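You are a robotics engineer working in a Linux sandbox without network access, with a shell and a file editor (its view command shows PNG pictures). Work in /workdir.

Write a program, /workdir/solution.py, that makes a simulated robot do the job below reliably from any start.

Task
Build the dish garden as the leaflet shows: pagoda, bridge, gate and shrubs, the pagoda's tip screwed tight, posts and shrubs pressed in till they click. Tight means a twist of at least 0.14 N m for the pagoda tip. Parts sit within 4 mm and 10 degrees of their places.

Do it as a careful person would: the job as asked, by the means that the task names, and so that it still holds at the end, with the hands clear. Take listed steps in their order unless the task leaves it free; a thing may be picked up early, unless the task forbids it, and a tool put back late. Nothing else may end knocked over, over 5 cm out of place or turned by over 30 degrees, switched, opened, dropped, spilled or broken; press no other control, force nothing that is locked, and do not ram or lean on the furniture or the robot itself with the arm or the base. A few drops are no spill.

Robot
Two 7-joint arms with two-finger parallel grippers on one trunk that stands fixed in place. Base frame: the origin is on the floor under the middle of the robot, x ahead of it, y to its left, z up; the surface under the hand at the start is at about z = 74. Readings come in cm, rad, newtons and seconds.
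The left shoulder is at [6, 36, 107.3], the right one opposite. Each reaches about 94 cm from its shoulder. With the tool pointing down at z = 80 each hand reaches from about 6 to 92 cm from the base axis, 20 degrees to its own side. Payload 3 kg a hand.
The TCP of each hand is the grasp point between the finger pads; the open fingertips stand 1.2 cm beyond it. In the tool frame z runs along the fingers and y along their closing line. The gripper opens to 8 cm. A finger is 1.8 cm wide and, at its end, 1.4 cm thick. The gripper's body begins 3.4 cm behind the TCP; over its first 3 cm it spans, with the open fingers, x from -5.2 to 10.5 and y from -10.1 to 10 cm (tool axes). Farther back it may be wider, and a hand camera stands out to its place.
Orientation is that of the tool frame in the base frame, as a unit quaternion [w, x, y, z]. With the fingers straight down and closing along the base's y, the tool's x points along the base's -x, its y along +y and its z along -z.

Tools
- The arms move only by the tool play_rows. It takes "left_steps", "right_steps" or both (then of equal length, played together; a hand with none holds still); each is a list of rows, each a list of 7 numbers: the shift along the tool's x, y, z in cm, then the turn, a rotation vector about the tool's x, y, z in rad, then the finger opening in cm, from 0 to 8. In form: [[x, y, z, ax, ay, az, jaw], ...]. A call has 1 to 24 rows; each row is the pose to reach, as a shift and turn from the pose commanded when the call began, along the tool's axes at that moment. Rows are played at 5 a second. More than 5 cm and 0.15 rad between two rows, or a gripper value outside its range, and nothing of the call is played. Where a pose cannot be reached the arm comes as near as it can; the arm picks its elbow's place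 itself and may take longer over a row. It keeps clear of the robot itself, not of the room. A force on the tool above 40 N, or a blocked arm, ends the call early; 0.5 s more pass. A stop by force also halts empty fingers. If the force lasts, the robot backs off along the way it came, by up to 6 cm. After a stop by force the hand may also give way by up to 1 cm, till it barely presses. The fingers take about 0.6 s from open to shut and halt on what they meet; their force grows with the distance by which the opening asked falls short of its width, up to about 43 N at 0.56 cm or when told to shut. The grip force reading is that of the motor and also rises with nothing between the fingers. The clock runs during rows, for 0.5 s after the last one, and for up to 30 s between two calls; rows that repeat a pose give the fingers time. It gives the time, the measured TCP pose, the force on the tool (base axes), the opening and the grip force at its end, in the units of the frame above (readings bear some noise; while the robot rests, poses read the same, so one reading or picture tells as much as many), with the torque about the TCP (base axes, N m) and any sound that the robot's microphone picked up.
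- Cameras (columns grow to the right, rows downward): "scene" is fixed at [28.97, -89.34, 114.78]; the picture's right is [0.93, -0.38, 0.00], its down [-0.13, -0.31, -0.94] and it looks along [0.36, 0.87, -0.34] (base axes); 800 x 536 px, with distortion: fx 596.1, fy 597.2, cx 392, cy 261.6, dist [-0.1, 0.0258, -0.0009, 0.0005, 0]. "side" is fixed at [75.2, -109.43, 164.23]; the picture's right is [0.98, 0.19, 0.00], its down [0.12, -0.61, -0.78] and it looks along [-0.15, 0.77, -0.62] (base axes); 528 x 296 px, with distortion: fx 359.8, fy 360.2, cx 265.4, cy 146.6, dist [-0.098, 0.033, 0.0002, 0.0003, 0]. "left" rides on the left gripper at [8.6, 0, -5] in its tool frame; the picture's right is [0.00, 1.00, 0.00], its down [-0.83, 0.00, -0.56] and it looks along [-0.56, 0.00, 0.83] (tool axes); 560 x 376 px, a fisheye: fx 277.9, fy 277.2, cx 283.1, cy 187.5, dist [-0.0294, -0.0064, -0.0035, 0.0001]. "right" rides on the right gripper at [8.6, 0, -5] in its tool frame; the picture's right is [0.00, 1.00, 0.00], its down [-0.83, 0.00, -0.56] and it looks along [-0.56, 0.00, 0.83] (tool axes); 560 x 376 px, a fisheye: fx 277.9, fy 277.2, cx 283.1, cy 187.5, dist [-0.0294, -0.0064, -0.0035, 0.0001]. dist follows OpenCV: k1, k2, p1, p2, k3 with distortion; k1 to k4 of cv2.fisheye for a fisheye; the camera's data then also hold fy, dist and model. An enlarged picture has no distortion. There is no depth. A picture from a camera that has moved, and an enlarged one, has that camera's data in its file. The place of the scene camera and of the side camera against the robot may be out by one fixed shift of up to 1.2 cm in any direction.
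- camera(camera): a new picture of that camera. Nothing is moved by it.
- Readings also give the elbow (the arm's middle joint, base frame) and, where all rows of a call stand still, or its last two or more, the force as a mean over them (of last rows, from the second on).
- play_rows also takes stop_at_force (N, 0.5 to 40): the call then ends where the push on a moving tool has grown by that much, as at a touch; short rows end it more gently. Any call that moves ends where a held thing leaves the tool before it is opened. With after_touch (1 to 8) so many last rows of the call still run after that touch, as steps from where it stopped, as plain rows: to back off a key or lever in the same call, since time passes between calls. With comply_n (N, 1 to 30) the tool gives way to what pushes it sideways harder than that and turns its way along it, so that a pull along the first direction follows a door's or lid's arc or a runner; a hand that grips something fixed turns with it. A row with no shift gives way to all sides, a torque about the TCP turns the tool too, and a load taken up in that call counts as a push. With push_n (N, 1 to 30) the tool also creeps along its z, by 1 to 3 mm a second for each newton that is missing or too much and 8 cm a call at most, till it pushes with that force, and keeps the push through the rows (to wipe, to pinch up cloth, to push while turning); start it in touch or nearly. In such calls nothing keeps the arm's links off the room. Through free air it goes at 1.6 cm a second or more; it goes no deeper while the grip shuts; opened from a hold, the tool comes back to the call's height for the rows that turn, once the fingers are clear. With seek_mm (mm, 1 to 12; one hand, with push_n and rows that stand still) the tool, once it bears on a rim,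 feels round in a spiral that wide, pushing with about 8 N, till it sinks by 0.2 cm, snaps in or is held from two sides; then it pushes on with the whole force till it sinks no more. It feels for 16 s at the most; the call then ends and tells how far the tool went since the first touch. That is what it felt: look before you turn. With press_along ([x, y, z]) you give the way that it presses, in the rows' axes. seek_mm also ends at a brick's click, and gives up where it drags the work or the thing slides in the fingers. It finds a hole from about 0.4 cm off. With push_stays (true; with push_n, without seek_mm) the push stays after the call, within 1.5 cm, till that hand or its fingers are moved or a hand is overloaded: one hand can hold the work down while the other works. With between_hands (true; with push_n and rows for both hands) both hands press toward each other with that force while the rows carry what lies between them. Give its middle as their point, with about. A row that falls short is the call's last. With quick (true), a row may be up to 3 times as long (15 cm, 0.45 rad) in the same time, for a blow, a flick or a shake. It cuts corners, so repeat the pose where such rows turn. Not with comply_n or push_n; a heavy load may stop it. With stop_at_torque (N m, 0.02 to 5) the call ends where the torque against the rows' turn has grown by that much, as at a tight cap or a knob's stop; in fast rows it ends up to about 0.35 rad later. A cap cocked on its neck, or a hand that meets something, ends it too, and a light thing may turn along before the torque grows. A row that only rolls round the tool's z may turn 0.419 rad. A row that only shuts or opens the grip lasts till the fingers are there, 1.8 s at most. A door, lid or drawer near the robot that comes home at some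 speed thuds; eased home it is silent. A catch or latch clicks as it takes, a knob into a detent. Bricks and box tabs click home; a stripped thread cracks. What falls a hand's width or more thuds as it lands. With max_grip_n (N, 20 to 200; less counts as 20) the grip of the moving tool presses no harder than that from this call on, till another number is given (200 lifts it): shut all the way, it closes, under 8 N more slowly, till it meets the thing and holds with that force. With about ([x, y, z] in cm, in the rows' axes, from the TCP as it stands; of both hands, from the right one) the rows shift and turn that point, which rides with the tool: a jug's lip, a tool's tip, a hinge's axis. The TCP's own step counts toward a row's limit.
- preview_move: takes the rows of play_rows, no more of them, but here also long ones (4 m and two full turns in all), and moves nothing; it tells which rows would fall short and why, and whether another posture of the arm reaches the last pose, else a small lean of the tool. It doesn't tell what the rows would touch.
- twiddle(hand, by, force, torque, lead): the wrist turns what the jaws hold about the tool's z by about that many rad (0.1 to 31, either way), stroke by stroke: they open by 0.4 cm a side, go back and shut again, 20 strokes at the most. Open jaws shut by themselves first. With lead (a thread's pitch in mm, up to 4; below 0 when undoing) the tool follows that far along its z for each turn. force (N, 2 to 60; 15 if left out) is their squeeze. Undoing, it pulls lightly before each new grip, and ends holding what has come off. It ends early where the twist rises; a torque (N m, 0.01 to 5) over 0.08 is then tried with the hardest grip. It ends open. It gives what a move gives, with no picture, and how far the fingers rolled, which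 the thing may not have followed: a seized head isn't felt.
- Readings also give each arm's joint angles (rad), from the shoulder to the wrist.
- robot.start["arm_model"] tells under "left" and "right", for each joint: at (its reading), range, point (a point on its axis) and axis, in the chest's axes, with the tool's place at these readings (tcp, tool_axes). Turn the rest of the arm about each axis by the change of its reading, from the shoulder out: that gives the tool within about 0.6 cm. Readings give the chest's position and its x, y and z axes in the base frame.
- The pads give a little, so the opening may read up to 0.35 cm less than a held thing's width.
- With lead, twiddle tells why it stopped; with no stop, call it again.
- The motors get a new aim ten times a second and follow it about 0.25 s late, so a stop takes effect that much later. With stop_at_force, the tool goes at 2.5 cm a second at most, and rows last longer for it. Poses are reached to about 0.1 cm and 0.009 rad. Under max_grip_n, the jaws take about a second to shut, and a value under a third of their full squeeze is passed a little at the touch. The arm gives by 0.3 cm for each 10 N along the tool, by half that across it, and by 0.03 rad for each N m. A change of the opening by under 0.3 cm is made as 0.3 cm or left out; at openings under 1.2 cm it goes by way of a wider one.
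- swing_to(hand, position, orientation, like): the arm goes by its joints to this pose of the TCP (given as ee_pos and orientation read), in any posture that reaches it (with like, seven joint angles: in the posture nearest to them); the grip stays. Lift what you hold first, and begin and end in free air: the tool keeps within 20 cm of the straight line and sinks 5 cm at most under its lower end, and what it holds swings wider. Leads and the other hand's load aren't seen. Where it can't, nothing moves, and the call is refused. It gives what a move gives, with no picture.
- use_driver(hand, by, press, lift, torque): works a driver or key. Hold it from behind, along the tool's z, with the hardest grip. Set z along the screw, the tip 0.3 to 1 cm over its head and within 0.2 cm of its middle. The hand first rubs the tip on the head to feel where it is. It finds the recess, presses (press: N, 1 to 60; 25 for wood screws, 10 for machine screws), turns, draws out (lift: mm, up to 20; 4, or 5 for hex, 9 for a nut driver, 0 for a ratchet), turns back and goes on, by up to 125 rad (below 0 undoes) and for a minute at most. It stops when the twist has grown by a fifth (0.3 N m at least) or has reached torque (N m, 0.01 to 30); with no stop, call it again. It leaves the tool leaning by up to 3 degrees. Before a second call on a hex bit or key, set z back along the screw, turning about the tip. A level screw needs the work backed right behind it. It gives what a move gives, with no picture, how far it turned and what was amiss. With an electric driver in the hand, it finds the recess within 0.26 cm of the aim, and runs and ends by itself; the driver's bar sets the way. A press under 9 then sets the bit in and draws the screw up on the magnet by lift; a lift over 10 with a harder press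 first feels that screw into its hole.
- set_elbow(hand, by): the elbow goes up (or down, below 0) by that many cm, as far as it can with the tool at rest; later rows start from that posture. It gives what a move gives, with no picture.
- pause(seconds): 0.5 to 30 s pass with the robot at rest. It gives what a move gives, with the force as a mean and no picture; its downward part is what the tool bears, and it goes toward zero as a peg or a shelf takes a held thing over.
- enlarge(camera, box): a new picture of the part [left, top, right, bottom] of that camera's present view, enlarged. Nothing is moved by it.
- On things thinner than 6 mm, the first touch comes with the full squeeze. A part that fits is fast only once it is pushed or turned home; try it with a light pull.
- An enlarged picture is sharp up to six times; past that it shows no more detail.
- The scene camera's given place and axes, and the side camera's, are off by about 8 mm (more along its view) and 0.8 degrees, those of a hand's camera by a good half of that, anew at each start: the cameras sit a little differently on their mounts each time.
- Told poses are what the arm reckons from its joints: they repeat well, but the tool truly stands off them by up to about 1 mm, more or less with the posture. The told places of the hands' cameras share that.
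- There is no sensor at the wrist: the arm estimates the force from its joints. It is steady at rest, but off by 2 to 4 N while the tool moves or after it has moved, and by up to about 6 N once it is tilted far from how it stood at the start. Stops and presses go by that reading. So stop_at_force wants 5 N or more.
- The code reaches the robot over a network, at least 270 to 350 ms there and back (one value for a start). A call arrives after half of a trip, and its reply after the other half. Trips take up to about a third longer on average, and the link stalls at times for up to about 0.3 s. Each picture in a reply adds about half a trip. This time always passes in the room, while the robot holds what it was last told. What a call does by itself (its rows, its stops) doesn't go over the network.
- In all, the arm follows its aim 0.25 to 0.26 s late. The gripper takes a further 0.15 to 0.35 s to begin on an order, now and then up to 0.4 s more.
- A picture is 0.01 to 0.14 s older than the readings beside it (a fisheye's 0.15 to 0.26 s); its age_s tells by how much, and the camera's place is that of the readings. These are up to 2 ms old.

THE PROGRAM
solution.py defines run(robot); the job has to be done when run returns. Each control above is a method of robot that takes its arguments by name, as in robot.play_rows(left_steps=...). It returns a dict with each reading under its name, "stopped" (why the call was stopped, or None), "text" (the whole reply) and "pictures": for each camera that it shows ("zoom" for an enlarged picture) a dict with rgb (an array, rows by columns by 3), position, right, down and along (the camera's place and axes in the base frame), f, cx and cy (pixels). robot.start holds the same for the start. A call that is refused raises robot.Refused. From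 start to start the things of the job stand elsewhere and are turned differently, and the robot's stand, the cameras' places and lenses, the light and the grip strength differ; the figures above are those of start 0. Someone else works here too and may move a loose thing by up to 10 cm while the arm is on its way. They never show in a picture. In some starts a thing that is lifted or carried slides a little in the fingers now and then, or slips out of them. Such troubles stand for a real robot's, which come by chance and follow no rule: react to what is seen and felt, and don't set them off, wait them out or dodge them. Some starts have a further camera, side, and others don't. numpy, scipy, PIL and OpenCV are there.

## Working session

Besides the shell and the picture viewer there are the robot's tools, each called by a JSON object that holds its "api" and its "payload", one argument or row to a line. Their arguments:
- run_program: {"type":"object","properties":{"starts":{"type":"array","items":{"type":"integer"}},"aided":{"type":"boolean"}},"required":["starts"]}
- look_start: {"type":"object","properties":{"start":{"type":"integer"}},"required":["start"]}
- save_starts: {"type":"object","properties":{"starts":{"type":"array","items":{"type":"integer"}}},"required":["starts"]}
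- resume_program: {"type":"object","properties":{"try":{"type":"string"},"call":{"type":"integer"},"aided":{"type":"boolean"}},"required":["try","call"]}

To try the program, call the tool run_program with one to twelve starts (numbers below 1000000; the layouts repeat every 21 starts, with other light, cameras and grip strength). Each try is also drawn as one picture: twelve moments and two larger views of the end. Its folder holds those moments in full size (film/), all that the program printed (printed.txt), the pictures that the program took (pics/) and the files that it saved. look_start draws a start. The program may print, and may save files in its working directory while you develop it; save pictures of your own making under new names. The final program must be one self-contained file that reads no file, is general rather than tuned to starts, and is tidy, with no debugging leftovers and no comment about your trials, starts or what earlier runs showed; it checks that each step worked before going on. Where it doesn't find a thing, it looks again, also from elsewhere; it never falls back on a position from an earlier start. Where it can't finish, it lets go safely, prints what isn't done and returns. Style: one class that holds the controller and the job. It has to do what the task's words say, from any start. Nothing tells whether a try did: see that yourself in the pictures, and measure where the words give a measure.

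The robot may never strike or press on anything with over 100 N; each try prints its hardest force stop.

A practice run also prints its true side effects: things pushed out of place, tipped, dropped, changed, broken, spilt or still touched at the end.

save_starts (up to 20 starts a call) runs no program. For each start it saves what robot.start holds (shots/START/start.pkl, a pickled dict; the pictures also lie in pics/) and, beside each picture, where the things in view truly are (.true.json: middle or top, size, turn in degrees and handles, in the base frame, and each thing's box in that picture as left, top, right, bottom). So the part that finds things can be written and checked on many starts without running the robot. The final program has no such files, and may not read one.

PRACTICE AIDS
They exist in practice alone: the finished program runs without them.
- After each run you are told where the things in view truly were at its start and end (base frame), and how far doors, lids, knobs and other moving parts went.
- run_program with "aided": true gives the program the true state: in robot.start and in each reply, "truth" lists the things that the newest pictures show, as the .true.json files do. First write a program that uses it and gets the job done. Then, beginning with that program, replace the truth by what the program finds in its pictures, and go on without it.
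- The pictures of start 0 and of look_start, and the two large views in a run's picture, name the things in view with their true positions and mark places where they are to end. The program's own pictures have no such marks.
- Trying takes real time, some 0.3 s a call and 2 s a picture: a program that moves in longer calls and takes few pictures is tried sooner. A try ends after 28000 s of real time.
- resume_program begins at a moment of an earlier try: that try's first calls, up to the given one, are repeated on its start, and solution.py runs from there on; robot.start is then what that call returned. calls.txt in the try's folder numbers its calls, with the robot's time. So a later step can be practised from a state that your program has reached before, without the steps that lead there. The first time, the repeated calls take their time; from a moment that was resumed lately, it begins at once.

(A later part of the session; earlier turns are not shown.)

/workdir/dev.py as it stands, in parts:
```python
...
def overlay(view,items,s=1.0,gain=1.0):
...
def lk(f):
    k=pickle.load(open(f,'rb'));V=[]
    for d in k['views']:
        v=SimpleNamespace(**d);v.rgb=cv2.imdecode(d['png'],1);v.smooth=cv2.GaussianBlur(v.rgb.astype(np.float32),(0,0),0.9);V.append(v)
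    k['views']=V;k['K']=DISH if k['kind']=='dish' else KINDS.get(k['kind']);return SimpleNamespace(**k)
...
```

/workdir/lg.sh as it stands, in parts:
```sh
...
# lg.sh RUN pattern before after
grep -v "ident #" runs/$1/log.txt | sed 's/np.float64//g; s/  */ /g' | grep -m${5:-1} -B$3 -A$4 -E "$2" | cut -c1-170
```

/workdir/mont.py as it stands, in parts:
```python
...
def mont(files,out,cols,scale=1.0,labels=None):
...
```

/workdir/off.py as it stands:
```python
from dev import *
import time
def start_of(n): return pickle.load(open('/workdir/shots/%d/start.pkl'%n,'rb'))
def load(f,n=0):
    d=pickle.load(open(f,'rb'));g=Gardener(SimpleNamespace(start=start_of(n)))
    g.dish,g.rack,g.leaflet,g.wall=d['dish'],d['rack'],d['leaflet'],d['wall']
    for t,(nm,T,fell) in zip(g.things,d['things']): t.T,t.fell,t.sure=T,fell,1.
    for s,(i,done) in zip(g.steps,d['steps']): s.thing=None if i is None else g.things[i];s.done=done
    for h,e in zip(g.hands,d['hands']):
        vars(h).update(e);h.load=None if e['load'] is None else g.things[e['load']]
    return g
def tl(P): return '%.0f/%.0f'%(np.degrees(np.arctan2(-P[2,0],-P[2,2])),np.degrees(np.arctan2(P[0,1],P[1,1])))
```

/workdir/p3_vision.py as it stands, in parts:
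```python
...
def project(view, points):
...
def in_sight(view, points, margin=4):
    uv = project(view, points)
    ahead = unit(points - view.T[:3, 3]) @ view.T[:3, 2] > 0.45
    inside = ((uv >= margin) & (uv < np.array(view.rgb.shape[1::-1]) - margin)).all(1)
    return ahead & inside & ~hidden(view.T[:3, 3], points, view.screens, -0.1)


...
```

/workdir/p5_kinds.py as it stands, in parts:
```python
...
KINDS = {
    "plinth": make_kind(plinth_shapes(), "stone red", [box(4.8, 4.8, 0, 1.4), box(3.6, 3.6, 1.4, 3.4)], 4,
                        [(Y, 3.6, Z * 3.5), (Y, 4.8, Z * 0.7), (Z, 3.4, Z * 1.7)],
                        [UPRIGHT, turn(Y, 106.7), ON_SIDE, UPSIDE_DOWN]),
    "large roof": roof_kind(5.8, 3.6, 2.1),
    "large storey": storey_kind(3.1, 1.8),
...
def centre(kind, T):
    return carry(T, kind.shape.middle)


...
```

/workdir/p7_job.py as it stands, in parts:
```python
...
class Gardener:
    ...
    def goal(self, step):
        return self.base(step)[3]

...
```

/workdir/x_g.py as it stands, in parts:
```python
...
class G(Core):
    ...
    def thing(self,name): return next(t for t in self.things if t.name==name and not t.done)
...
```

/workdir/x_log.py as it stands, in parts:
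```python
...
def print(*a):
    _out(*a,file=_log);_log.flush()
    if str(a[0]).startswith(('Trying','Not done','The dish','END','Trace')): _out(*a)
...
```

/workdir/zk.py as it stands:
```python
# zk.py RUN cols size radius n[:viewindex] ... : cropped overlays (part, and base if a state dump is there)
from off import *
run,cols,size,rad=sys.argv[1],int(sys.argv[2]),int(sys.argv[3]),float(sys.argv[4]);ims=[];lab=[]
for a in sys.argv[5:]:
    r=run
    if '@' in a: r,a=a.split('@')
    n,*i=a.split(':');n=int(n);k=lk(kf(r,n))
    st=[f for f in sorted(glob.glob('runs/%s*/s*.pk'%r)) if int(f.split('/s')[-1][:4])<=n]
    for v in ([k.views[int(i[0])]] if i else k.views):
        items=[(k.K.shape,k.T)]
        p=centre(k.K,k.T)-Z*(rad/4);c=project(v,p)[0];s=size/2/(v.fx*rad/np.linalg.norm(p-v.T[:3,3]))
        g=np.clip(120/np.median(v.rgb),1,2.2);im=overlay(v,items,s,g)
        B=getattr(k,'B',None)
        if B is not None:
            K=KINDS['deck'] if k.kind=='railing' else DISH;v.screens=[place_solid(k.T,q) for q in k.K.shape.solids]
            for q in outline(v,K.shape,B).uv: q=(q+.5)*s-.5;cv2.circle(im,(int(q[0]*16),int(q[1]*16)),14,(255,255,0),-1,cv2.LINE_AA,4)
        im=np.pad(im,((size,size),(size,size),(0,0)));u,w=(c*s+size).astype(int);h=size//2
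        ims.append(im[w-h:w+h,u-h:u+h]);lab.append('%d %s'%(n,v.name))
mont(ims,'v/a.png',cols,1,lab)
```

```bash
cd /workdir && grep -v "ident #" runs/036_start10/log.txt | sed 's/np.float64//g; s/  */ /g' | sed -n '/deck plan/,/red shrub plan/p' | grep -v "^ reg" | cut -c1-150 | head -90
```

```text
== #225 t574 deck plan 0.11 left w5.0 -15/27 seat -15/91 0.5s
 confirm #228 deck 0.95 d [ 0.07 -0.07 0. ] 0.1
 held #233 True l 0.55 w 5.0 d(tool) [ 0.15 -0.11 -0. ] [ 0.01 -0.29 -0.05]
 plan 0.13 left w5.0 -15/27 seat -15/91 0.0s
 held #236 True l 0.61 r 0.61 w 5.0 d(tool) [ 0. 0.18 -0.07] [ 0.06 0.05 -0.41]
 lower left 0.02 [ 0. -0.02] calls 2 F [-0.3 -0.6 -0.4]
 check #244 True ev 0.58 fill 0.74 0.88 [-0.02 -0.04 -0.03] 0.2
== #244 t616 railing plan 0.34 left w0.5 -28/90 seat -28/-89 0.2s
== #244 t616 railing plan 0.57 left w0.5 15/90 seat 15/91 0.2s
 confirm #246 railing 0.97 d [-0. -0.03 0. ] 0.6
 held #251 True l 0.69 w 0.5 d(tool) [ 0.14 0.03 -0.15] [-0.13 1.01 -0.02]
 plan 0.64 left w0.5 -28/90 seat -27/-89 0.0s
 held #255 True l 0.31 r 0.38 w 0.5 d(tool) [-0.2 -0.02 0.1 ] [-0.07 0.94 -0.03]
 lower left 1.14 [0.05 0.12] calls 2 F [ 0.4 -1. 0.8]
 held #264 True l 0.40 r 0.37 w 0.5 d(tool) [-0.08 0.08 -0.05] [-0.1 0.29 -0.05]
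 lower left 1.21 [0.02 0.07] calls 2 F [-0.7 -1.9 -0.4]
 held #273 True l 0.35 r 0.35 w 0.5 d(tool) [-0.1 0.02 0.03] [-0.09 0.43 -0.06]
 lower left 1.16 [0.01 0.04] calls 2 F [ 0.1 -3.3 0.9]
 held #282 True l 0.44 r 0.36 w 0.5 d(tool) [-0.05 0.01 -0.01] [-0.06 0.39 -0.06]
 lower left 1.17 [0.04 0.03] calls 2 F [ 0.5 -1.4 -0.4]
 held #290 True l 0.45 r 0.34 w 0.5 d(tool) [-0.03 0.03 -0.01] [-0.07 0.45 0.03]
 lower left 1.17 [-0.04 -0.03] calls 2 F [-0.9 -0.7 1. ]
 held #296 True l 0.23 r 0.37 w 0.5 d(tool) [ 0.05 0.02 -0.01] [-0.03 -0.18 -0.04]
 lower left 1.21 [ 0.05 -0.05] calls 2 F [-0.5 -1.6 -0.7]
 seek left 0.87 [-0.22 0.27]
Trying again: the railing does not go in.
 plan 1.07 left w0.5 -25/-88 seat -24/91 0.0s
 held #308 True l 0.55 r 0.36 w 0.5 d(tool) [ 0.34 0.01 -0.19] [ 0.17 3.73 -0.35]
 lower left 1.37 [0.01 0.04] calls 2 F [-0.3 -0.6 -1.1]
 held #317 True l 0.52 r 0.39 w 0.5 d(tool) [ 0.11 0.02 -0.08] [-0.05 2.01 -0.02]
 lower left 1.47 [-0.01 -0.03] calls 2 F [ 0.1 -1.2 0.2]
 held #324 True l 0.56 r 0.36 w 0.5 d(tool) [0.06 0.01 0.05] [ 0.01 1.01 -0.06]
 lower left 0.48 [0.05 0.03] calls 2 F [-0.4 -2.1 1.4]
Trying again: the place for the railing does not show where it was.
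 withdraw left 1
calib 6 share 0.99 [72.59 -2.77 73.99] -91.31 [array([ 0.62, 0.39, -1.11, -0.01, 0.28, 0.47]), array([0.01, 0.12, 0.05, 0.35, 0.1 , 0.01])]
survey t 855.8 dish [ 72.59 -2.77 -91.31] rack [ 75.22 27.35 -89.87] leaflet [ 84.68 -11.09 -89.44] wall 59.5
 plan 5.24 left w0.5 5/0 seat -17/92 0.2s
 held #359 True l 0.35 w 0.5 d(tool) [-0.01 -0.14 -0.32] [-0.03 2.65 0.03]
 lower left 1.46 [ 0.02 -0.1 ] calls 4 F [ 0.5 -2.6 -0.7]
 held #369 True l 0.62 w 0.5 d(tool) [0.01 0.08 0. ] [-0.04 -0.45 0.02]
 lower left 1.97 [0.02 0.01] calls 2 F [-1. -2.6 0.2]
 held #375 True l 0.59 w 0.5 d(tool) [ 0.05 -0.09 -0.03] [-0.08 0.84 -0.09]
 lower left 1.26 [-0.03 -0.01] calls 3 F [ 1. -1.8 0.1]
 held #382 True l 0.61 w 0.5 d(tool) [ 0.01 0.1 -0.24] [-0. 0.49 0.06]
 lower left 2.22 [ 0.07 -0.17] calls 2 F [ 1.8 -5.1 -0.5]
 held #391 True l 0.50 w 0.5 d(tool) [ 0.05 -0.13 -0.01] [ 0.01 0.9 -0.08]
 lower left 1.82 [ 0.02 -0.02] calls 2 F [-0.1 -4. 0.5]
 held #400 True l 0.52 r 0.28 w 0.5 d(tool) [-0.21 0.14 0.82] [ 0.04 -4.72 -0.25]
 held #406 True l 0.44 r 0.32 w 0.5 d(tool) [0.11 0.01 0.04] [ 0.06 0.44 -0.22]
 lower left 1.65 [-0.02 0.01] calls 2 F [0. 0.1 0.3]
 seek left 1.14 [0.11 0.6 ]
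 LAG #411 left [70.7 -0.54 83.19] 0.56 1.2 [ 0.45 1.07 0.24 1. -0.49 1.31 -0.86]
Trying again: the railing does not go in.
 plan 2.25 left w0.5 -18/93 seat -18/-88 0.0s
 held #415 True l 0.37 r 0.15 w 0.5 d(tool) [-0.84 0.12 0.11] [ 0.07 -3.28 0.15]
 held #421 True l 0.31 r 0.16 w 0.5 d(tool) [-0.65 0.12 -0.25] [-0.03 -3.22 0.12]
Trying again: the place for the railing does not show where it was.
 withdraw left 1
calib 6 share 0.99 [72.6 -2.76 73.98] -91.27 [array([ 0.62, 0.34, -1.11, -0.08, 0.3 , 0.45]), array([ 0.01, 0.13, 0.05, 0.36, 0.1 , -0.04])]
survey t 1056.2 dish [ 72.6 -2.76 -91.27] rack [ 75.2 27.35 -89.8 ] leaflet [ 84.74 -10.72 -90.31] wall 59.5
 plan 1.61 left w0.5 5/-0 seat -24/-88 0.0s
 held #452 True l 0.48 r 0.07 w 0.5 d(tool) [-0.02 -0.09 -0.29] [ 0.02 -1.33 0.04]
 lower left 1.36 [0.01 0.08] calls 2 F [ 1.2 -3. 2.2]
 held #461 True l 0.62 r 0.07 w 0.5 d(tool) [ 0.23 -0.28 -2.57] [ 0.07 -16.89 -0.21]
Trying again: the railing has turned in the fingers.
 plan 15.37 left w0.5 -26/-88 rest -30/30 [47. 9. 75.59] 0.2s
 confirm #468 railing 0.85 d [-0.04 -0.04 0. ] 1.6
== #468 t1099 railing plan 0.13 right w0.5 -0/31 seat -13/-89 0.3s
== #468 t1099 railing plan 0.57 left w0.5 15/90 seat 15/91 0.1s
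 confirm #471 railing 0.89 d [-1.23 0.73 0. ] 0.7
 held #476 True r 0.49 w 0.45 d(tool) [ 0.45 -0.02 0.02] [-0.06 3.46 -0.02]
 plan 0.01 right w0.5 -0/30 seat -9/-89 0.0s
 held #479 True r 0.72 w 0.45 d(tool) [0.47 0.04 0.06] [ 0.01 2.95 -0. ]
 held #484 True r 0.72 w 0.45 d(tool) [ 0.39 -0.01 0. ] [-0.02 2.15 0.01]
 lower left -0.39 [0.04 0.04] calls 2 F [-1.3 -0.1 5.1]
 check #492 True ev 0.55 fill 0.92 [ 0.03 -0.05 -0.02] 0.7
== #492 t1148 railing plan 0.57 left w0.5 15/90 seat 15/91 0.1s
 confirm #495 railing 0.96 d [ 0.01 0.17 -0. ] 0.2
 held #500 True l 0.59 w 0.5 d(tool) [-0.14 -0.01 -0.12] [ 0.01 -1.52 -0.01]
 plan 0.02 left w0.5 15/90 seat 13/91 0.0s
 held #503 True l 0.42 r 0.21 w 0.5 d(tool) [0.24 0. 0.59] [-0.02 1.97 -0.05]
 lower left 1.39 [-0.01 -0.06] calls 2 F [ 0.9 -0.8 -0.6]
 held #512 True l 0.44 r 0.24 w 0.5 d(tool) [ 0.07 -0.01 0. ] [ 0.02 0.65 -0.05]
 lower left 1.74 [-0. -0.07] calls 2 F [ 0.6 -1.4 1.7]
 held #518 True l 0.32 r 0.23 w 0.5 d(tool) [0.01 0. 0.01] [ 0.05 -0.16 -0. ]
 lower left 1.71 [ 0.03 -0.04] calls 2 F [-0.5 -1.1 1.2]
 held #527 True l 0.42 r 0.24 w 0.5 d(tool) [ 0.04 0.02 -0.01] [-0.04 0.51 -0. ]
 lower left -0.17 [-0.01 -0.05] calls 2 F [ 1.9 -1.1 -0.1]
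 check #537 True ev 0.21 fill 0.88 0.51 [ 0.02 0.09 -0.01] 2.9
```

```bash
cd /workdir && python3 zk.py 036_start10 2 600 6 255 296 && grep -v "ident #" runs/036_start10/log.txt | sed 's/np.float64//g; s/  */ /g' | grep -B1 -E "held #(255|264|273|296|308|324) " | grep reg
```

```text
 reg l 0.62 [ 0.07 0.02 -0.01] | r 0.42 [ 0.05 -0.04 -0.09] ang 43
 reg l 0.68 [ 0.12 0.01 -0.02] | r 0.39 [ 0.12 -0.04 -0.11] ang 41
 reg l 0.64 [0.18 0.03 0. ] | r 0.39 [ 0.15 -0.04 -0.11] ang 40
 reg l 0.64 [ 0.18 0.03 -0.04] | r 0.39 [ 0.14 -0.04 -0.1 ] ang 39
 reg l 0.70 [-0.1 -0.03 0.03] | r 0.40 [-0.03 -0.04 -0.07] ang 97
 reg l 0.47 [-0.09 0.03 0.03] | r 0.38 [-0.01 -0.01 -0.02] ang 101
```

View /workdir/v/a.png

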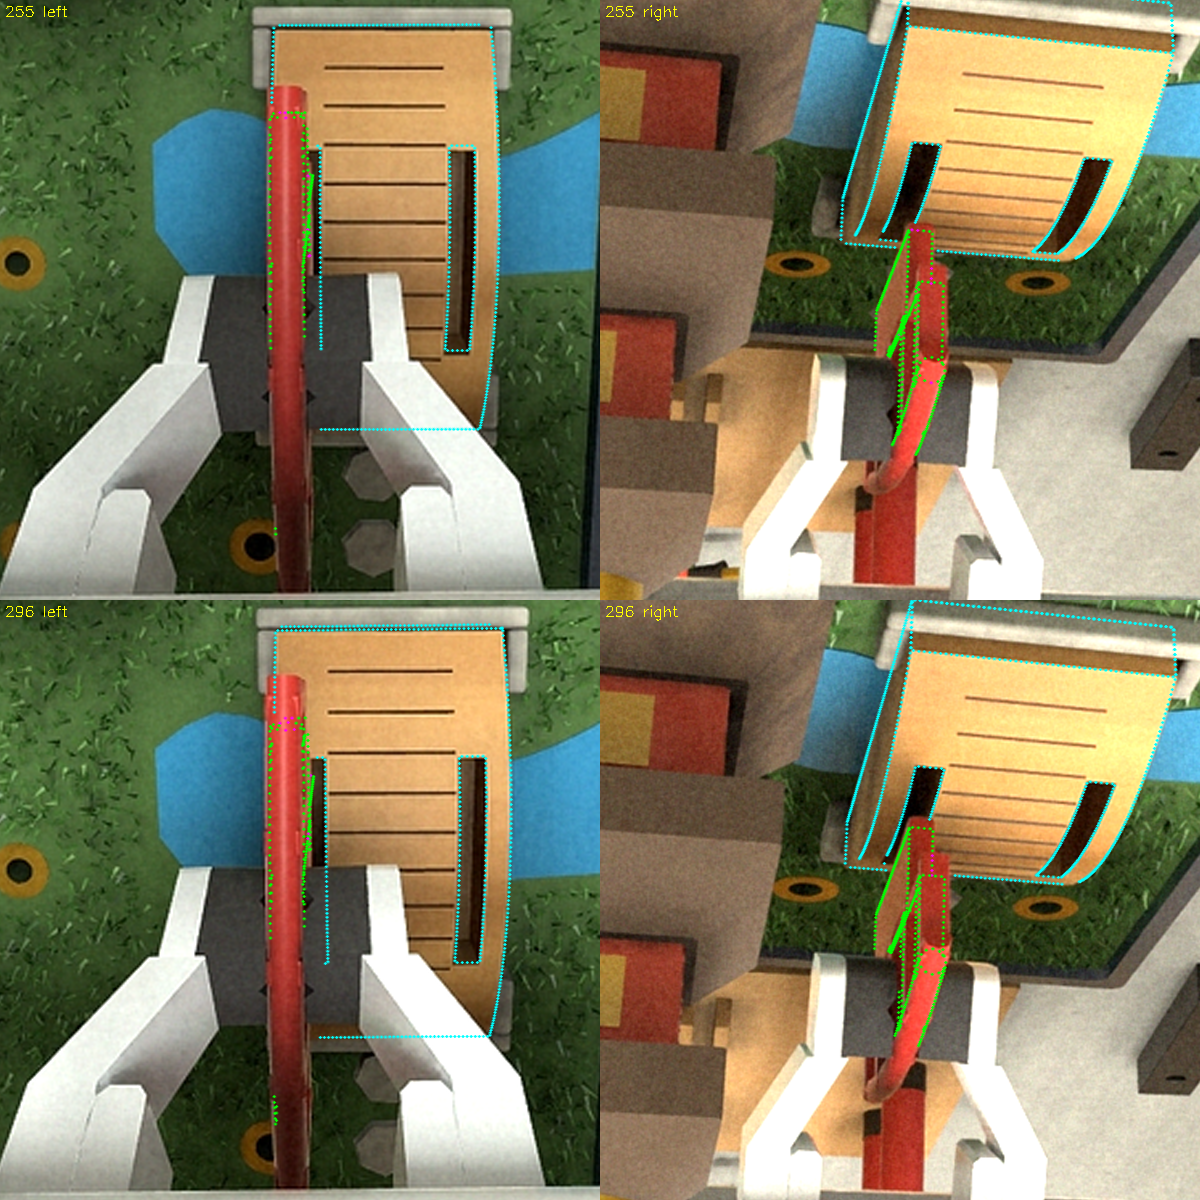

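```bash
cd /workdir && cat > lg.sh <<'E'
#!/bin/bash
# lg.sh RUN from to [filter-out]
grep -v "ident #" runs/$1/log.txt | sed 's/np.float64//g; s/  */ /g; s/\[ /[/g; s/ \]/]/g; s/0\.\([0-9]\)/.\1/g' | sed -n "/$2/,/$3/p" | grep -vE "${4:-^XXX}" | cut -c1-150 | head -${5:-60}
E
sed -i 's|s/0\\.\\(\[0-9\]\\)/.\\1/g|s/\\([[ -]\\)0\\.\\([0-9]\\)/\\1.\\2/g|' lg.sh; ./lg.sh 036_start9 "railing plan" "shrub plan" "^ plan|confirm" 40; echo; grep -n "Trying" runs/036_start8/log.txt runs/036_start2/log.txt | head -5; grep -B9 -m1 "does not show where" runs/036_start8/log.txt | cut -c1-150;  grep -B9 -m1 "does not show where" runs/036_start2/log.txt | cut -c1-150
```

```text
== #262 t699 railing plan .14 left w0.5 -15/90 seat -15/-85 .1s
== #262 t699 railing plan .57 left w0.5 -15/-90 seat -15/-85 .1s
 held #269 True l .63 w .51 d(tool) [.21 .01 -.12] [.05 2.17 -.14]
 reg l .41 [.14 .07 .03] | r .53 [.01 -.02 .02] ang 67
 held #274 True l .41 r .35 w .51 d(tool) [-.26 -.04 .11] [0. -1.68 -.02]
 lower left -.02 [.03 -.02] calls 2 F [-.2 2.2 0.]
 reg l .49 [.14 .06 .03] | r .55 [0. -.01 .01] ang 63
 check #284 True ev .39 fill 1.00 1.00 [-.03 -.04 .02] 1.8
== #284 t751 railing plan .58 left w0.5 -15/-90 seat -15/-85 .2s
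 held #292 True l .56 w .51 d(tool) [.05 -.13 0.] [.02 .27 -.22]
 reg l .67 [.17 -.05 .01] | r .33 [.02 -.02 .01] ang 56
 held #295 True l .50 r .32 w .51 d(tool) [-.15 .12 -.05] [0. -.19 .11]
 lower left .04 [-.01 .03] calls 3 F [-.9 .7 -.2]
 reg l .61 [.1 -.07 -.01] | r .27 [.01 -.02 -0.] ang 55
 check #306 True ev .35 fill 1.00 1.00 [-.08 -.04 .03] 2.0
== #306 t795 red shrub plan 10.01 left w6.5 -28/180 rest -13/2 [47.04 -.01 75.91] ROUGH 1.5s

runs/036_start8/log.txt:79:Trying again: the place for the small roof does not show where it was.
runs/036_start8/log.txt:208:Trying again: the green shrub slipped out of the fingers.
runs/036_start2/log.txt:25:Trying again: the plinth is no longer where it was.
runs/036_start2/log.txt:58:Trying again: the left hand did not get to its place.
runs/036_start2/log.txt:65:Trying again: the place for the medium roof does not show where it was.
    lower left -0.07 [0.   0.04] calls 3 F [1.  4.  2.1]
    reg D 0.50 [0.02 0.   0.  ] | r 0.50 [0.04 0.05 0.  ] | l 0.62 [ 0.   -0.01 -0.02] ang 93
    check #188 True ev 0.59 fill 0.92 0.92 [ 0.01  0.06 -0.05] 0.3
== #188 t408 small roof plan 0.36 left w3.6 -15/54 seat -15/179   1.0s
      #189 r [77.23 -9.6  96.95] F [-0.3  3.   0.3] w 0.0 | the held thing left the tool; the commanded pose | 
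    confirm #192 small roof 0.92 d [ 0.03 -0.05  0.  ] 0.2
    held #197 True l 0.50 w 3.52 d(tool) [ 0.01  0.08 -0.03] [-0.03  0.18  0.03]
   plan 0.04 left w3.5 -15/54 seat -15/179   0.0s
    reg D 0.02 [-0.05 -0.03 -0.  ] | l 0.02 [ 0.   -0.01  0.01] | r 0.01 [-0.01 -0.01 -0.02] ang 103
Trying again: the place for the small roof does not show where it was.
    check #267 True ev 0.73 fill 1.00 0.91 [-0.05  0.06 -0.04] 0.2
      #268 l [73.63  1.77 89.83] F [ 0.5 -2.6  0.8] w 0.0 | the held thing left the tool; the commanded pose | 
Trying again: the left hand did not get to its place.
  find_parts #304 [('green shrub', False)]
== #304 t730 medium roof plan 1.61 right w4.7 -42/-125 seat -42/90   0.6s
    confirm #307 medium roof 0.90 d [ 0.03 -0.12  0.  ] 0.3
    held #312 True r 0.48 w 4.61 d(tool) [ 0.08  0.05 -0.09] [-0.01  0.15 -0.01]
   plan 0.89 right w4.6 -42/-125 seat -42/90   0.0s
    reg D 0.00 [-0.    0.04 -0.  ] | r -0.03 [ 0.03  0.05 -0.01] | l -0.02 [ 0.    0.02 -0.02] ang 53
Trying again: the place for the medium roof does not show where it was.
```

```bash
cd /workdir && ./lg.sh 036_start9 "red shrub plan" "END" "reg |held #.*True|confirm" 60; python3 - <<'E'
import json,glob
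d=json.load(open(sorted(glob.glob('/workdir/shots/9/pics/*left.true.json')+glob.glob('/workdir/shots/9/*left.true.json'))[0]))
print(str(d)[:400])
E
```

```text
== #306 t795 red shrub plan 10.01 left w6.5 -28/180 rest -13/2 [47.04 -.01 75.91] ROUGH 1.5s
 withdraw right 1
 plan 3.14 left w6.2 -28/-180 rest -13/2 [47.03 -.05 75.88] ROUGH 1.2s
== #322 t843 red shrub plan 1.11 left w3.8 -48/90 seat 42/110 1.4s
 plan .63 left w4.0 -48/90 seat 42/110 .0s
 lower left .18 [-.04 .01] calls 2 F [-.2 -.5 .6]
 peak 16 [-1.0, .5, 6.8] [.05 -.11 0.] False None 3.98
 back [1.0, .8, 1.1] [0. -.04 .01]
 peak 26 [-1.5, 3.7, 10.9] [.07 -.07 -.05] False None 3.98
 back [.8, .5, .1] [0. .02 -.02]
 LAG #341 left [76.79 3.09 80.5] .85 .1 [.13 1.24 .31 .89 .49 1.16 -1.9]
 peak 36 [-4.7, 5.0, 13.1] [.07 -.1 -.01] False None 3.98
 LAG #342 left [76.71 3.19 80.51] .85 .2 [.13 1.23 .31 .91 .5 1.15 -1.91]
 back [2.0, .6, 1.2] [-.01 0. 0.]
 #343 l [76.74 3.15 80.39] F [-6.4 7.8 17.3] w 3.98 | | snap
 LAG #343 left [76.74 3.15 80.39] .99 .2 [.13 1.24 .31 .9 .49 1.15 -1.9]
 peak 46 [-6.4, 7.8, 17.3] [.03 -.04 -.12] True None 3.98
 LAG #344 left [76.73 3.16 80.39] 1.11 .2 [.13 1.24 .31 .91 .49 1.15 -1.91]
 back [4.6, -.6, -.1] [.02 -.03 -.12]
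 press True calls 8 [.01 -.05 -.13]
 check #348 True ev .22 fill .96 1.00 [-.01 -.02 -.03] .9
== #348 t908 green shrub plan 1.79 left w3.8 28/138 seat -62/-100 1.5s
== #348 t908 green shrub plan 1.30 left w3.8 28/32 seat -62/-100 1.9s
 reident green shrub .80 [83.63 49.23 75.89] tilt 90
 plan 1.10 left w4.2 28/45 seat -62/-100 .0s
 held #359 False l .06 r .01 w 4.25 d(tool) [0. 0. 0.] [0. 0. 0.]
Trying again: the green shrub does not show clearly in the fingers.
 plan 2.67 left w4.2 -62/-100 rest 28/-151 [38.99 17.48 75.86] ROUGH 1.6s
 reident green shrub .76 [38. 18.18 76.13] tilt 101
== #367 t975 green shrub plan 1.81 left w3.8 28/138 seat -62/-100 1.3s
== #367 t975 green shrub plan 1.40 left w3.8 -53/28 seat 48/80 1.6s
 plan .28 left w4.0 -53/17 seat 46/78 .0s
 lower left .26 [.01 .04] calls 2 F [.3 2.1 .8]
 peak 16 [-1.3, 3.7, 5.5] [.05 -.1 -.07] False None 3.98
 back [-.2, 2.0, 1.0] [.04 -.09 -.05]
 peak 26 [-2.7, 1.7, 9.5] [.03 -.08 -.06] False None 3.98
 back [1.6, -.5, .4] [-.05 -.02 -.01]
 peak 36 [-5.8, 2.9, 14.4] [.11 -.1 -.07] False None 3.98
 back [3.2, -.5, .6] [0. -.04 0.]
 LAG #394 left [77.78 10.99 80.54] 1.02 .0 [.17 .94 .11 1.42 .98 .71 -1.89]
 peak 46 [-9.0, 4.8, 20.9] [.12 -.11 -.08] False None 3.98
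 LAG #395 left [77.69 11.07 80.59] 1.05 .3 [.16 .94 .12 1.43 .98 .7 -1.9]
 back [5.5, -.5, -.5] [.03 -.03 -.03]
 LAG #396 left [77.79 10.94 80.49] 1.28 .3 [.16 .94 .11 1.42 .97 .71 -1.89]
 peak 58 [-6.7, 6.0, 22.9] [.1 -.13 -.1] False None 3.98
 LAG #397 left [77.7 11.06 80.59] 1.29 .4 [.16 .94 .12 1.43 .97 .71 -1.89]
 back [1.0, -.9, .7] [.01 -.01 0.]
 press False calls 10 [.03 -.19 -.09]
 lower left .18 [-0. .05] calls 2 F [1.5 .4 .8]
 peak 16 [1.1, 3.4, 8.2] [.01 -.09 -.03] False None 3.98
 back [2.3, 1.0, 2.0] [-.02 -.04 -.01]
 peak 26 [-1.9, 3.6, 13.1] [.09 -.07 -.03] False None 3.98
 back [2.5, .9, 2.0] [-.02 -.03 -.01]
 LAG #409 left [77.74 10.96 80.52] .83 .2 [.15 .94 .13 1.43 .96 .69 -1.9]
 peak 36 [-5.8, 6.2, 16.1] [.13 -.07 -.03] False None 3.98
 LAG #410 left [77.66 11.01 80.55] .84 .2 [.15 .94 .14 1.44 .96 .69 -1.9]
 back [.1, 1.7, 1.4] [.05 -.02 0.]
 LAG #411 left [77.72 10.95 80.54] 1.10 .0 [.15 .94 .14 1.43 .96 .68 -1.9]
 peak 46 [-7.7, 6.8, 19.1] [.06 -.06 -.01] False None 3.98
 LAG #412 left [77.67 11.01 80.53] 1.12 .1 [.14 .94 .14 1.44 .96 .68 -1.9]
{'time_s': 0.0, 'things': [{'name': 'garden dish', 'centre': [70.7, 1.7, 82.4], 'size': [30.0, 20.0, 16.9], 'yaw': -95.0, 'tilt': 0, 'foot_top_z': [74.0, 90.9], 'box': [57, 131, 230, 299]}, {'name': 'pagoda plinth', 'centre': [78.6, -21.6, 75.7], 'size': [4.8, 4.8, 3.4], 'yaw': -64.0, 'tilt': 0, 'foot_top_z': [74.0, 77.4], 'box': [56, 210, 84, 242]}, {'name': 'large roof', 'centre': [48.0, -9.9, 7
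```

```bash
cd /workdir && for r in 036_start{1,2,5,8,9,10}; do echo $r; grep -E "^== |peak" runs/$r/log.txt | awk '/^==/{n=$4" "$5; t=$0} /peak.*True/{print "   ",n,$0}' | sed 's/  */ /g' | cut -c1-110; done; grep -h "peak 58" runs/036*/log.txt | grep False | sed 's/  */ /g' | cut -c1-80 | head
```

```text
036_start1
 red shrub peak 36 [-4.7, 10.1, 14.3] [ 0.03 0.01 -0.13] True None 3.98
036_start2
 red shrub peak 58 [-11.5, 7.4, 25.2] [ 0.02 -0.01 -0.16] True None 4.0
 green shrub peak 58 [-14.2, 3.3, 23.4] [-0.03 -0.06 -0.18] True None 3.92
036_start5
 red shrub peak 58 [-11.5, 6.2, 20.5] [ 0.09 -0.12 -0.25] True None 4.0
 green shrub peak 58 [-10.6, 6.2, 21.9] [ 0.13 -0.18 -0.17] True None 4.0
 green shrub peak 36 [-4.5, -5.6, 18.8] [ 0.02 0.06 -0.13] True None 3.98
 post plan peak 58 [-12.7, 7.1, 26.6] [ 0.05 0.05 -0.13] True None 1.5
 post plan peak 36 [-9.5, 2.0, 16.7] [-0.02 -0.03 -0.13] True None 1.5
036_start8
 red shrub peak 46 [-8.5, 7.5, 19.4] [ 0.02 0.01 -0.15] True None 3.98
 green shrub peak 58 [-20.0, -12.4, 21.4] [ 0.34 0.08 -0.13] True None 3.98
 green shrub peak 58 [-8.2, 6.0, 19.3] [ 0.02 -0.01 -0.17] True None 3.8
 post plan peak 58 [-9.3, 2.8, 31.7] [ 0.05 -0.05 -0.12] True None 1.5
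 post plan peak 36 [-4.2, 1.3, 20.6] [ 0.07 -0.04 -0.13] True None 1.5
036_start9
 red shrub peak 46 [-6.4, 7.8, 17.3] [ 0.03 -0.04 -0.12] True None 3.98
 green shrub peak 58 [-8.6, 7.0, 23.1] [ 0.08 -0.1 -0.16] True None 3.98
 green shrub peak 46 [-10.4, 0.8, 13.1] [ 0.05 0.07 -0.16] True None 3.9
 post plan peak 58 [-10.2, 5.8, 29.5] [ 0.01 0.01 -0.14] True None 1.48
 post plan peak 36 [-5.2, 4.9, 20.3] [ 0.02 -0.03 -0.12] True None 1.48
036_start10
 red shrub peak 58 [-11.1, 7.3, 24.9] [-0.03 -0.08 -0.16] True None 4.0
 green shrub peak 46 [-6.5, 3.3, 18.3] [ 0.08 -0.09 -0.15] True None 3.95
 peak 58 [-12.7, 4.6, 18.5] [ 0.06 0. -0.14] False None 3.8
 peak 58 [-9.1, 5.6, 18.2] [ 0.06 -0.01 -0.14] False None 3.8
 peak 58 [-6.7, 6.0, 22.9] [ 0.1 -0.13 -0.1 ] False None 3.98
 peak 58 [-8.3, 4.6, 19.2] [ 0.05 -0.02 -0.02] False None 3.9
```

```bash
cd /workdir && ./lg.sh 036_start9 "#412" "END" "reg |held #.*True|confirm|LAG|peak|back " 60
```

```text
 #413 l [77.75 10.91 80.37] F [-8.6 7. 23.1] w 3.98 | | snap
 press True calls 10 [.05 -.12 -.18]
 check #418 True ev .21 fill .89 .85 [.06 -.02 -.03] .9
== #418 t1097 green shrub plan 1.41 left w3.8 28/138 seat -62/125 1.0s
 plan .64 left w3.9 28/138 seat -62/125 .0s
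 lower left .03 [.02 .05] calls 2 F [-1.5 3.4 .4]
 press False calls 10 [.01 -.03 -.02]
 held #451 False l .06 r .27 w 3.9 d(tool) [0. 0. 0.] [0. 0. 0.]
Trying again: the green shrub does not show clearly in the fingers.
 plan 2.76 left w3.9 -64/125 rest 25/-143 [43.03 4.53 75.85] ROUGH 1.5s
 reident green shrub .73 [42.12 4.85 75.89] tilt 90
== #458 t1206 green shrub plan .77 left w3.8 28/-159 seat -62/125 2.2s
 LOSE #465 green shrub [42.09 4.68 75.89]
Trying again: the green shrub was not caught.
 find_parts #469 []
== #469 t1234 green shrub plan .76 left w3.8 28/-144 seat -62/125 1.8s
 reident green shrub .00
 LOSE #472 green shrub [42.14 5.29 75.89]
Trying again: the green shrub is no longer where it was.
 find_parts #476 []
== #476 t1257 green shrub plan 1.47 right w3.8 15/-138 seat -75/95 1.2s
 plan 1.14 right w3.9 15/-138 seat -74/95 .0s
 lower left .13 [-.01 0.] calls 2 F [-4.2 5.3 -1.5]
 #502 r [64.32 -8.44 80.13] F [-10.4 .8 13.1] w 3.9 | | snap
 press True calls 8 [.02 .06 -.14]
 check #507 True ev .13 fill .90 .91 [-0. -.09 -.03] 1.9
== #507 t1335 post plan .00 left w1.5 0/-90 seat 0/-25 .6s
== #507 t1335 post plan .00 left w1.5 0/-90 seat 0/-55 .6s
 plan .00 left w1.5 0/-90 seat 0/155 .0s
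 lower left .15 [-.01 -.02] calls 3 F [-.5 2.3 2.7]
 #538 l [71.4 11.65 82.02] F [-10.2 5.8 29.5] w 1.48 | | snap
 press True calls 10 [.04 0. -.16]
 check #543 True ev .40 fill .95 .93 [-0. -0. .01] .1
== #543 t1426 post plan .00 left w1.5 0/-90 seat 0/-25 .6s
 plan .00 left w1.5 -0/-90 seat -0/50 .0s
 lower left .12 [-.02 -.03] calls 2 F [-.6 1.8 .4]
 #566 l [65.15 12.27 82.06] F [-5.2 4.9 20.3] w 1.48 | | snap
 press True calls 6 [.03 .03 -.11]
 check #571 True ev .45 fill .95 .95 [-.01 -.13 .05] .5
== #571 t1491 lintel plan .57 left w2.0 -0/71 seat 0/5 .4s
 plan .00 left w1.9 -0/71 seat -1/-175 .0s
 lower left .06 [.1 .02] calls 3 F [5.8 1.8 .4]
 check #591 True ev .68 fill .98 1.00 [-.02 .05 -.01] .8
 withdraw left 2
 withdraw right 1
The dish garden is built.
END t 1546.2 calls 594 real 1832
```

```bash
cd /workdir && cat > tx.sh <<'E'
#!/bin/bash
# tx.sh RUN from to hand : one line per call
awk -v a=$2 -v b=$3 -v h=$4 '/^#/{n=substr($1,2)+0;p=(n>=a&&n<=b); if(p) printf "\n%s",$0; next} p&&($1==h"_ee_pos:"||$1==h"_force:"||$1==h"_gripper_width:"){ $1="";printf "%s",$0} p&&/stopped|heard/{printf " | %s",substr($0,1,70)}' runs/$1/text.txt | sed 's/play_rows//; s/stop_at_force/saf/' | cut -c1-190; echo
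E
chmod +x tx.sh; ./lg.sh 036_start1 "green shrub plan" "END" "reg |withdraw|LAG|peak|back |Trying|find_parts" 16; ./tx.sh 036_start9 460 465 left; n=$(grep -m1 "LOSE" runs/036_start1/log.txt | sed 's/.*#\([0-9]*\).*/\1/'); ./tx.sh 036_start1 $((n-5)) $n left;  ./lg.sh 036_start10 "green shrub plan" "END" "reg |withdraw|LAG|peak|back |find_parts|held" 20
```

```text
== #339 t840 green shrub plan 3.68 right w3.8 -15/-178 rest -5/0 [42.07 17.38 75.89] 5.2s
== #339 t840 green shrub plan 3.50 left w3.8 -28/102 rest -28/-60 [50. 25.77 75.89] 2.8s
 confirm #341 green shrub .97 d [-.15 -.08 0.] .5
 LOSE #346 green shrub [86.22 45.48 75.89]
== #350 t875 green shrub plan 3.68 right w3.8 -15/-178 rest -5/0 [42.07 17.38 75.89] 7.1s
== #350 t875 green shrub plan 3.56 left w3.8 15/-79 rest 15/120 [50. 25.77 75.89] 2.9s
 confirm #352 green shrub .96 d [-.06 -.1 -0.] .3
 LOSE #357 green shrub [86.2 45.48 75.89]
== #360 t906 green shrub plan 3.68 right w3.8 -15/-178 rest -5/0 [42.07 17.38 75.89] 5.2s
== #360 t906 green shrub plan 3.58 left w3.8 -15/101 rest -15/-60 [50. 25.77 75.89] 4.1s
 confirm #363 green shrub 1.00 d [-.08 -.04 -0.] .1
 LOSE #368 green shrub [86.23 45.54 75.89]
== #372 t944 green shrub plan 3.68 right w3.8 -15/-178 rest -5/0 [42.07 17.38 75.89] 6.2s
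== #372 t944 green shrub plan 3.91 left w3.8 15/41 rest 15/150 [51.23 39. 75.89] 3.0s
 confirm #374 green shrub .95 d [-.27 -.09 0.] 1.3
 LOSE #379 green shrub [63.73 18.92 76.12]

#460 enlarge {'camera': 'left', 'box': [183, 97, 387, 301]}
#461  {} [43.34, 4.54, 79.95] [1.0, 3.7, -0.4] 5.5
#462  {'saf': 7} [43.23, 4.47, 75.86] [-1.7, 3.7, -1.7] 5.5
#463  {'max_grip_n': 25} [43.23, 4.47, 75.87] [-1.7, 3.7, -1.7] 4.52
#464  {} [43.23, 4.47, 75.87] [-1.7, 3.7, -1.7] 5.42
#465  {} [43.32, 4.44, 80.91] [0.5, 3.9, -0.6] 5.42


#341 enlarge {'camera': 'left', 'box': [213, 191, 380, 358]}
#342  {} [85.81, 46.65, 79.86] [0.3, -0.4, -0.3] 5.28
#343  {'saf': 7} [85.84, 46.65, 75.88] [-1.1, -1.3, 0.6] 5.28
#344  {'max_grip_n': 25} [85.84, 46.64, 75.89] [-1.0, -1.2, 0.6] 4.52
#345  {} [85.84, 46.64, 75.9] [-1.0, -1.1, 0.5] 5.42
#346  {} [85.85, 46.59, 80.86] [-1.0, 0.1, -1.7] 5.42

== #582 t1342 green shrub plan 2.90 left w3.8 -15/7 rest -15/60 [48.07 8.38 75.89] 2.3s
== #582 t1342 green shrub plan inf .3s
 confirm #584 green shrub .96 d [-.02 -.14 -0.] .2
 LOSE #589 green shrub [74.27 47.16 75.89]
Trying again: the green shrub was not caught.
== #592 t1366 green shrub plan 2.74 left w3.8 -0/-24 rest -0/30 [48.07 -3.62 75.89] 2.3s
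== #592 t1366 green shrub plan inf .2s
 confirm #594 green shrub .97 d [-.05 -0. 0.] .3
 plan 2.72 left w3.9 -0/-24 rest -1/31 [48.13 -3.54 75.79] 1.1s
 confirm #605 green shrub .99 d [.06 -.06 0.] .3
== #605 t1404 green shrub plan .68 left w3.8 -48/30 seat 42/76 1.7s
== #605 t1404 green shrub plan inf .2s
 confirm #608 green shrub .98 d [.08 -.04 -0.] .4
 plan .21 left w4.0 -48/31 seat 42/76 .0s
 lower left .20 [.01 -.02] calls 2 F [0. -2.7 1.8]
 #630 l [78.79 7.22 80.55] F [-6.5 3.3 18.3] w 3.95 | | snap
 press True calls 8 [0. -.05 -.17]
 check #635 True ev .20 fill .80 .91 [.05 0. -.06] 1.5
== #635 t1475 green shrub plan inf .2s
Trying again: the green shrub can't be reached.
```

```bash
cd /workdir && sed -n '/^def shrub_shapes/,/^def post_shapes/p' p2_shapes.py; sed -n '/^def model/,/^def /p' p2_shapes.py | head -40; python3 zk.py 036_start1 4 300 4 341 352 363 036_start10@584 036_start9@359 036_start9@451
```

```text
def shrub_shapes():
    return [lathe([(0.17, -1.2), (0.3, -1.02), (0.3, 0)], (0, 2)),
            lathe([(0.655, 0), (0.52, 0.35), (0.47, 0.8), (0.48, 1.3)], (0,))]


def crown_shapes():
    return [lathe([(1.9 * np.sin(a), 3.1 - 1.9 * np.cos(a)) for a in np.radians(np.arange(15, 180, 15))], ())]


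def lintel_shapes():
    holes = [drawn(circle(0.363, z, x, sides=16), n) for x in (-3.1, 3.1) for z, n in ((0, -Z), (1.4, Z))]
    return [block(10.4, 2.0, 0, 1.4), *holes]


def dish_shapes():
    shapes = [drawn(oblong(29.82, 19.82, 3.56)), drawn(oblong(28.6, 18.6, 3.56))]
    for spots, radii in ((SHRUB_SOCKETS, (0.75, 0.313)), (POST_SOCKETS, (0.85, 0.426))):
        shapes += [drawn(circle(r, LAWN, x, y, 20)) for x, y in spots for r in radii]
    for i in (-1, 1):
        shapes.append(block(0.45, 6.15, LAWN, LAWN + 0.65, BRIDGE[0] + i * 5.36, BRIDGE[1]))
        shapes += [block(1.48, 0.45, LAWN, LAWN + 0.65, BRIDGE[0] + i * 4.4, BRIDGE[1] + j * 2.85) for j in (-1, 1)]
    stud = [(0.293, 15.54), (0.293, ROD_TOP - 0.1), (0.2, ROD_TOP)]
    return shapes + [block(0.74, 0.74, LAWN, 15.34, *ROD), lathe(stud, (2,), *ROD)]


def leaflet_shapes():
    lines = [drawn([[x, 0.83, 0], [x, 27.17, 0]], closed=False) for x in np.linspace(-20.04, 20.04, 5)]
    lines += [drawn([[-20.04, y, 0], [20.04, y, 0]], closed=False) for y in np.linspace(0.83, 27.17, 4)]
    return [placed(LEAFLET_FACE, shape) for shape in (block(42.2, 30.15, -0.3, 0, y=15.075), *lines)]


def rack_shapes():
    return [block(21.05, 20.4, 0, 1.95), *(drawn(circle(0.32, 1.95, x, 7.28, 12)) for x in (-7.23, 0, 7.23))]


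def model(shapes, step=0.15, rough=()):
    """Points along the edges of some shapes; the outline of the rough ones counts for less."""
    rows, solids = [], []
    for index, (edges, hulls) in enumerate(list(shapes) + list(rough)):
        solids += hulls
        for a, b, m, n, soft in edges:
            count = max(1, int(np.linalg.norm(b - a) / step))
            slack = 0.25 if index >= len(shapes) else 0.0
            rows += [np.r_[a + (b - a) * (i + 0.5) / count, unit(b - a), m, n, soft, slack] for i in range(count)]
    rows = np.array(rows)
    middle = (rows[:, :3].min(0) + rows[:, :3].max(0)) / 2
    return SimpleNamespace(points=rows[:, :3], along=rows[:, 3:6], face_a=rows[:, 6:9], face_b=rows[:, 9:12],
                           soft=rows[:, 12] > 0, slack=rows[:, 13], solids=solids, middle=middle,
                           radius=np.linalg.norm(rows[:, :3] - middle, axis=1).max())


def storey_shapes(width, low, high):
```

View /workdir/v/a.png

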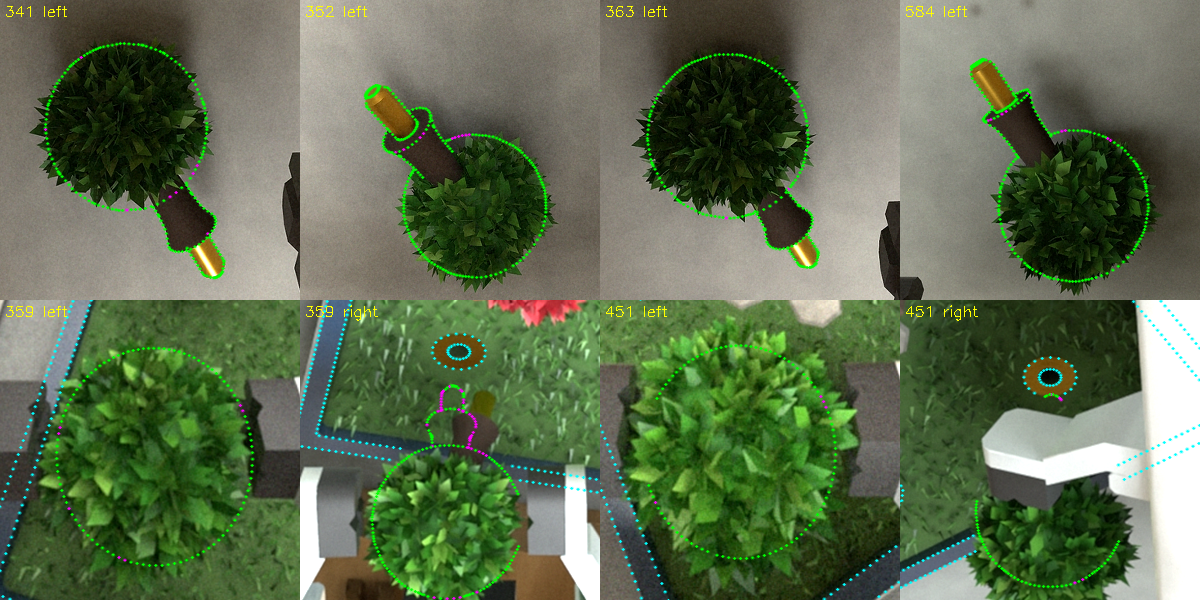

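```bash
cd /workdir && cat > t16.py <<'E'
from off import *
run=sys.argv[1];name=sys.argv[2];idx=int(sys.argv[3]);ims=[];lab=[]
g=load(sorted(glob.glob('runs/%s/s*_adv.pk'%run))[-1]);s=[s for s in g.steps if s.name==name][idx];T=g.goal(s);K=KINDS[name]
for f in sorted(glob.glob('runs/%s/k*_check.pk'%run)+glob.glob('runs/%s/k*_held.pk'%run)):
    n=int(f.split('/k')[1][:4])
    if n<int(sys.argv[4]): continue
    for v in lk(f).views:
        v.screens=[];p=centre(K,T)
        if in_sight(v,p[None],20)[0] and len(ims)<12:
            size=280;c=project(v,p)[0];sc=size/2/(v.fx*5/np.linalg.norm(p-v.T[:3,3]))
            im=np.pad(overlay(v,[(K.shape,T)],sc,1.3),((size,size),(size,size),(0,0)));u,w=(c*sc+size).astype(int);h=size//2
            ims.append(im[w-h:w+h,u-h:u+h]);lab.append('%d %s'%(n,v.name))
mont(ims,'v/a.png',4,1,lab)
E
python3 t16.py 036_start9 railing 0 306; python3 - <<'E'
import sys;sys.path.insert(0,'/workdir')
from off import *
g=load(sorted(glob.glob('runs/036_start9/s*_adv.pk'))[-1])
for s in g.steps:
    if s.name=='railing': print(centre(s.thing.kind,s.thing.T))
E
```

```text
[69.014  2.916 80.272]
[65.625  3.199 80.266]
```

View /workdir/v/a.png

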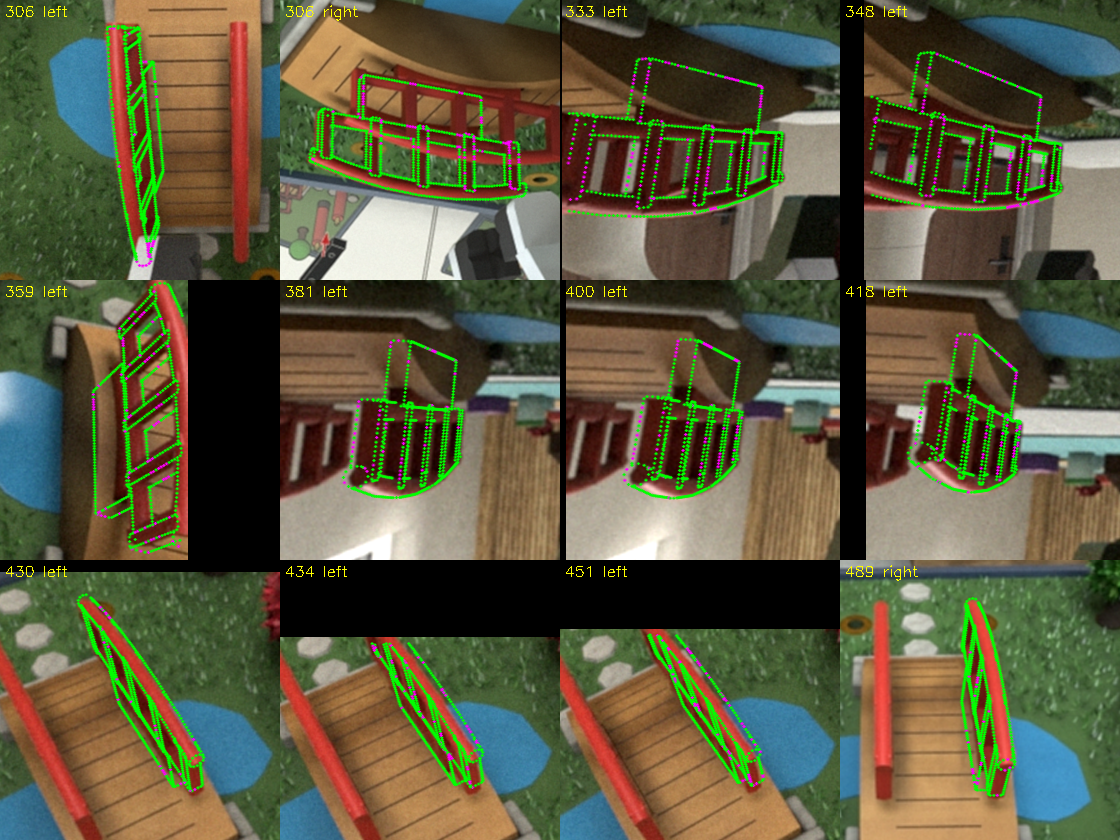

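```bash
cd /workdir && python3 t16.py 036_start9 railing 0 490; ./tx.sh 036_start9 575 594 left | cut -c1-120
```

```text
#575  {'saf': 7} [54.08, 15.66, 75.33] [-0.8, 4.1, 1.5] 3.59
#576  {'max_grip_n': 25} [54.08, 15.66, 75.34] [-0.8, 4.1, 1.6] 1.95
#577  {} [54.05, 15.64, 79.3] [0.8, 1.5, -1.5] 1.95
#578 enlarge {'camera': 'left', 'box': [117, 38, 454, 375]}
#579  {} [68.18, 12.17, 87.82] [0.6, 1.7, -1.0] 1.95
#580 enlarge {'camera': 'left', 'box': [100, 3, 472, 375]}
#581 enlarge {'camera': 'right', 'box': [204, 151, 325, 272]}
#582  {} [67.99, 12.04, 86.7] [0.0, 0.7, 2.0] 1.95
#583  {} [68.0, 12.06, 86.72] [0.8, 3.5, 1.4] 1.95
#584  {} [68.01, 12.02, 86.75] [-0.5, 2.3, 0.7] 1.95
#585  {'saf': 5} [68.09, 11.97, 86.17] [1.4, 1.1, 2.8] 1.95 | stopped in row 8 (left hand): the force on the tool change
#586  {'saf': 5.5} [68.1, 12.01, 85.19] [5.2, 2.3, 1.5] 1.95 | stopped in row 17 (left hand): the force on the tool chan
#587  {'saf': 6} [68.1, 12.04, 85.19] [5.8, 1.8, 0.4] 1.95 | stopped in row 8 (left hand): the force on the tool changed
#588  {} [68.11, 12.03, 85.17] [-0.2, 3.2, 1.4] 3.55
#589  {} [67.77, 12.03, 89.19] [-0.8, 3.1, -0.8] 3.55
#590 enlarge {'camera': 'left', 'box': [102, 14, 462, 375]}
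#591 enlarge {'camera': 'right', 'box': [212, 153, 317, 257]}
#592  {} [43.92, 37.64, 108.3] [-0.8, 2.8, -0.4] 3.55
#593  {} [41.99, 40.0, 110.08] [0.0, 3.3, 0.8] 3.55
#594  {} [42.02, 40.01, 110.04] [0.0, 2.4, -0.2] 3.55
```

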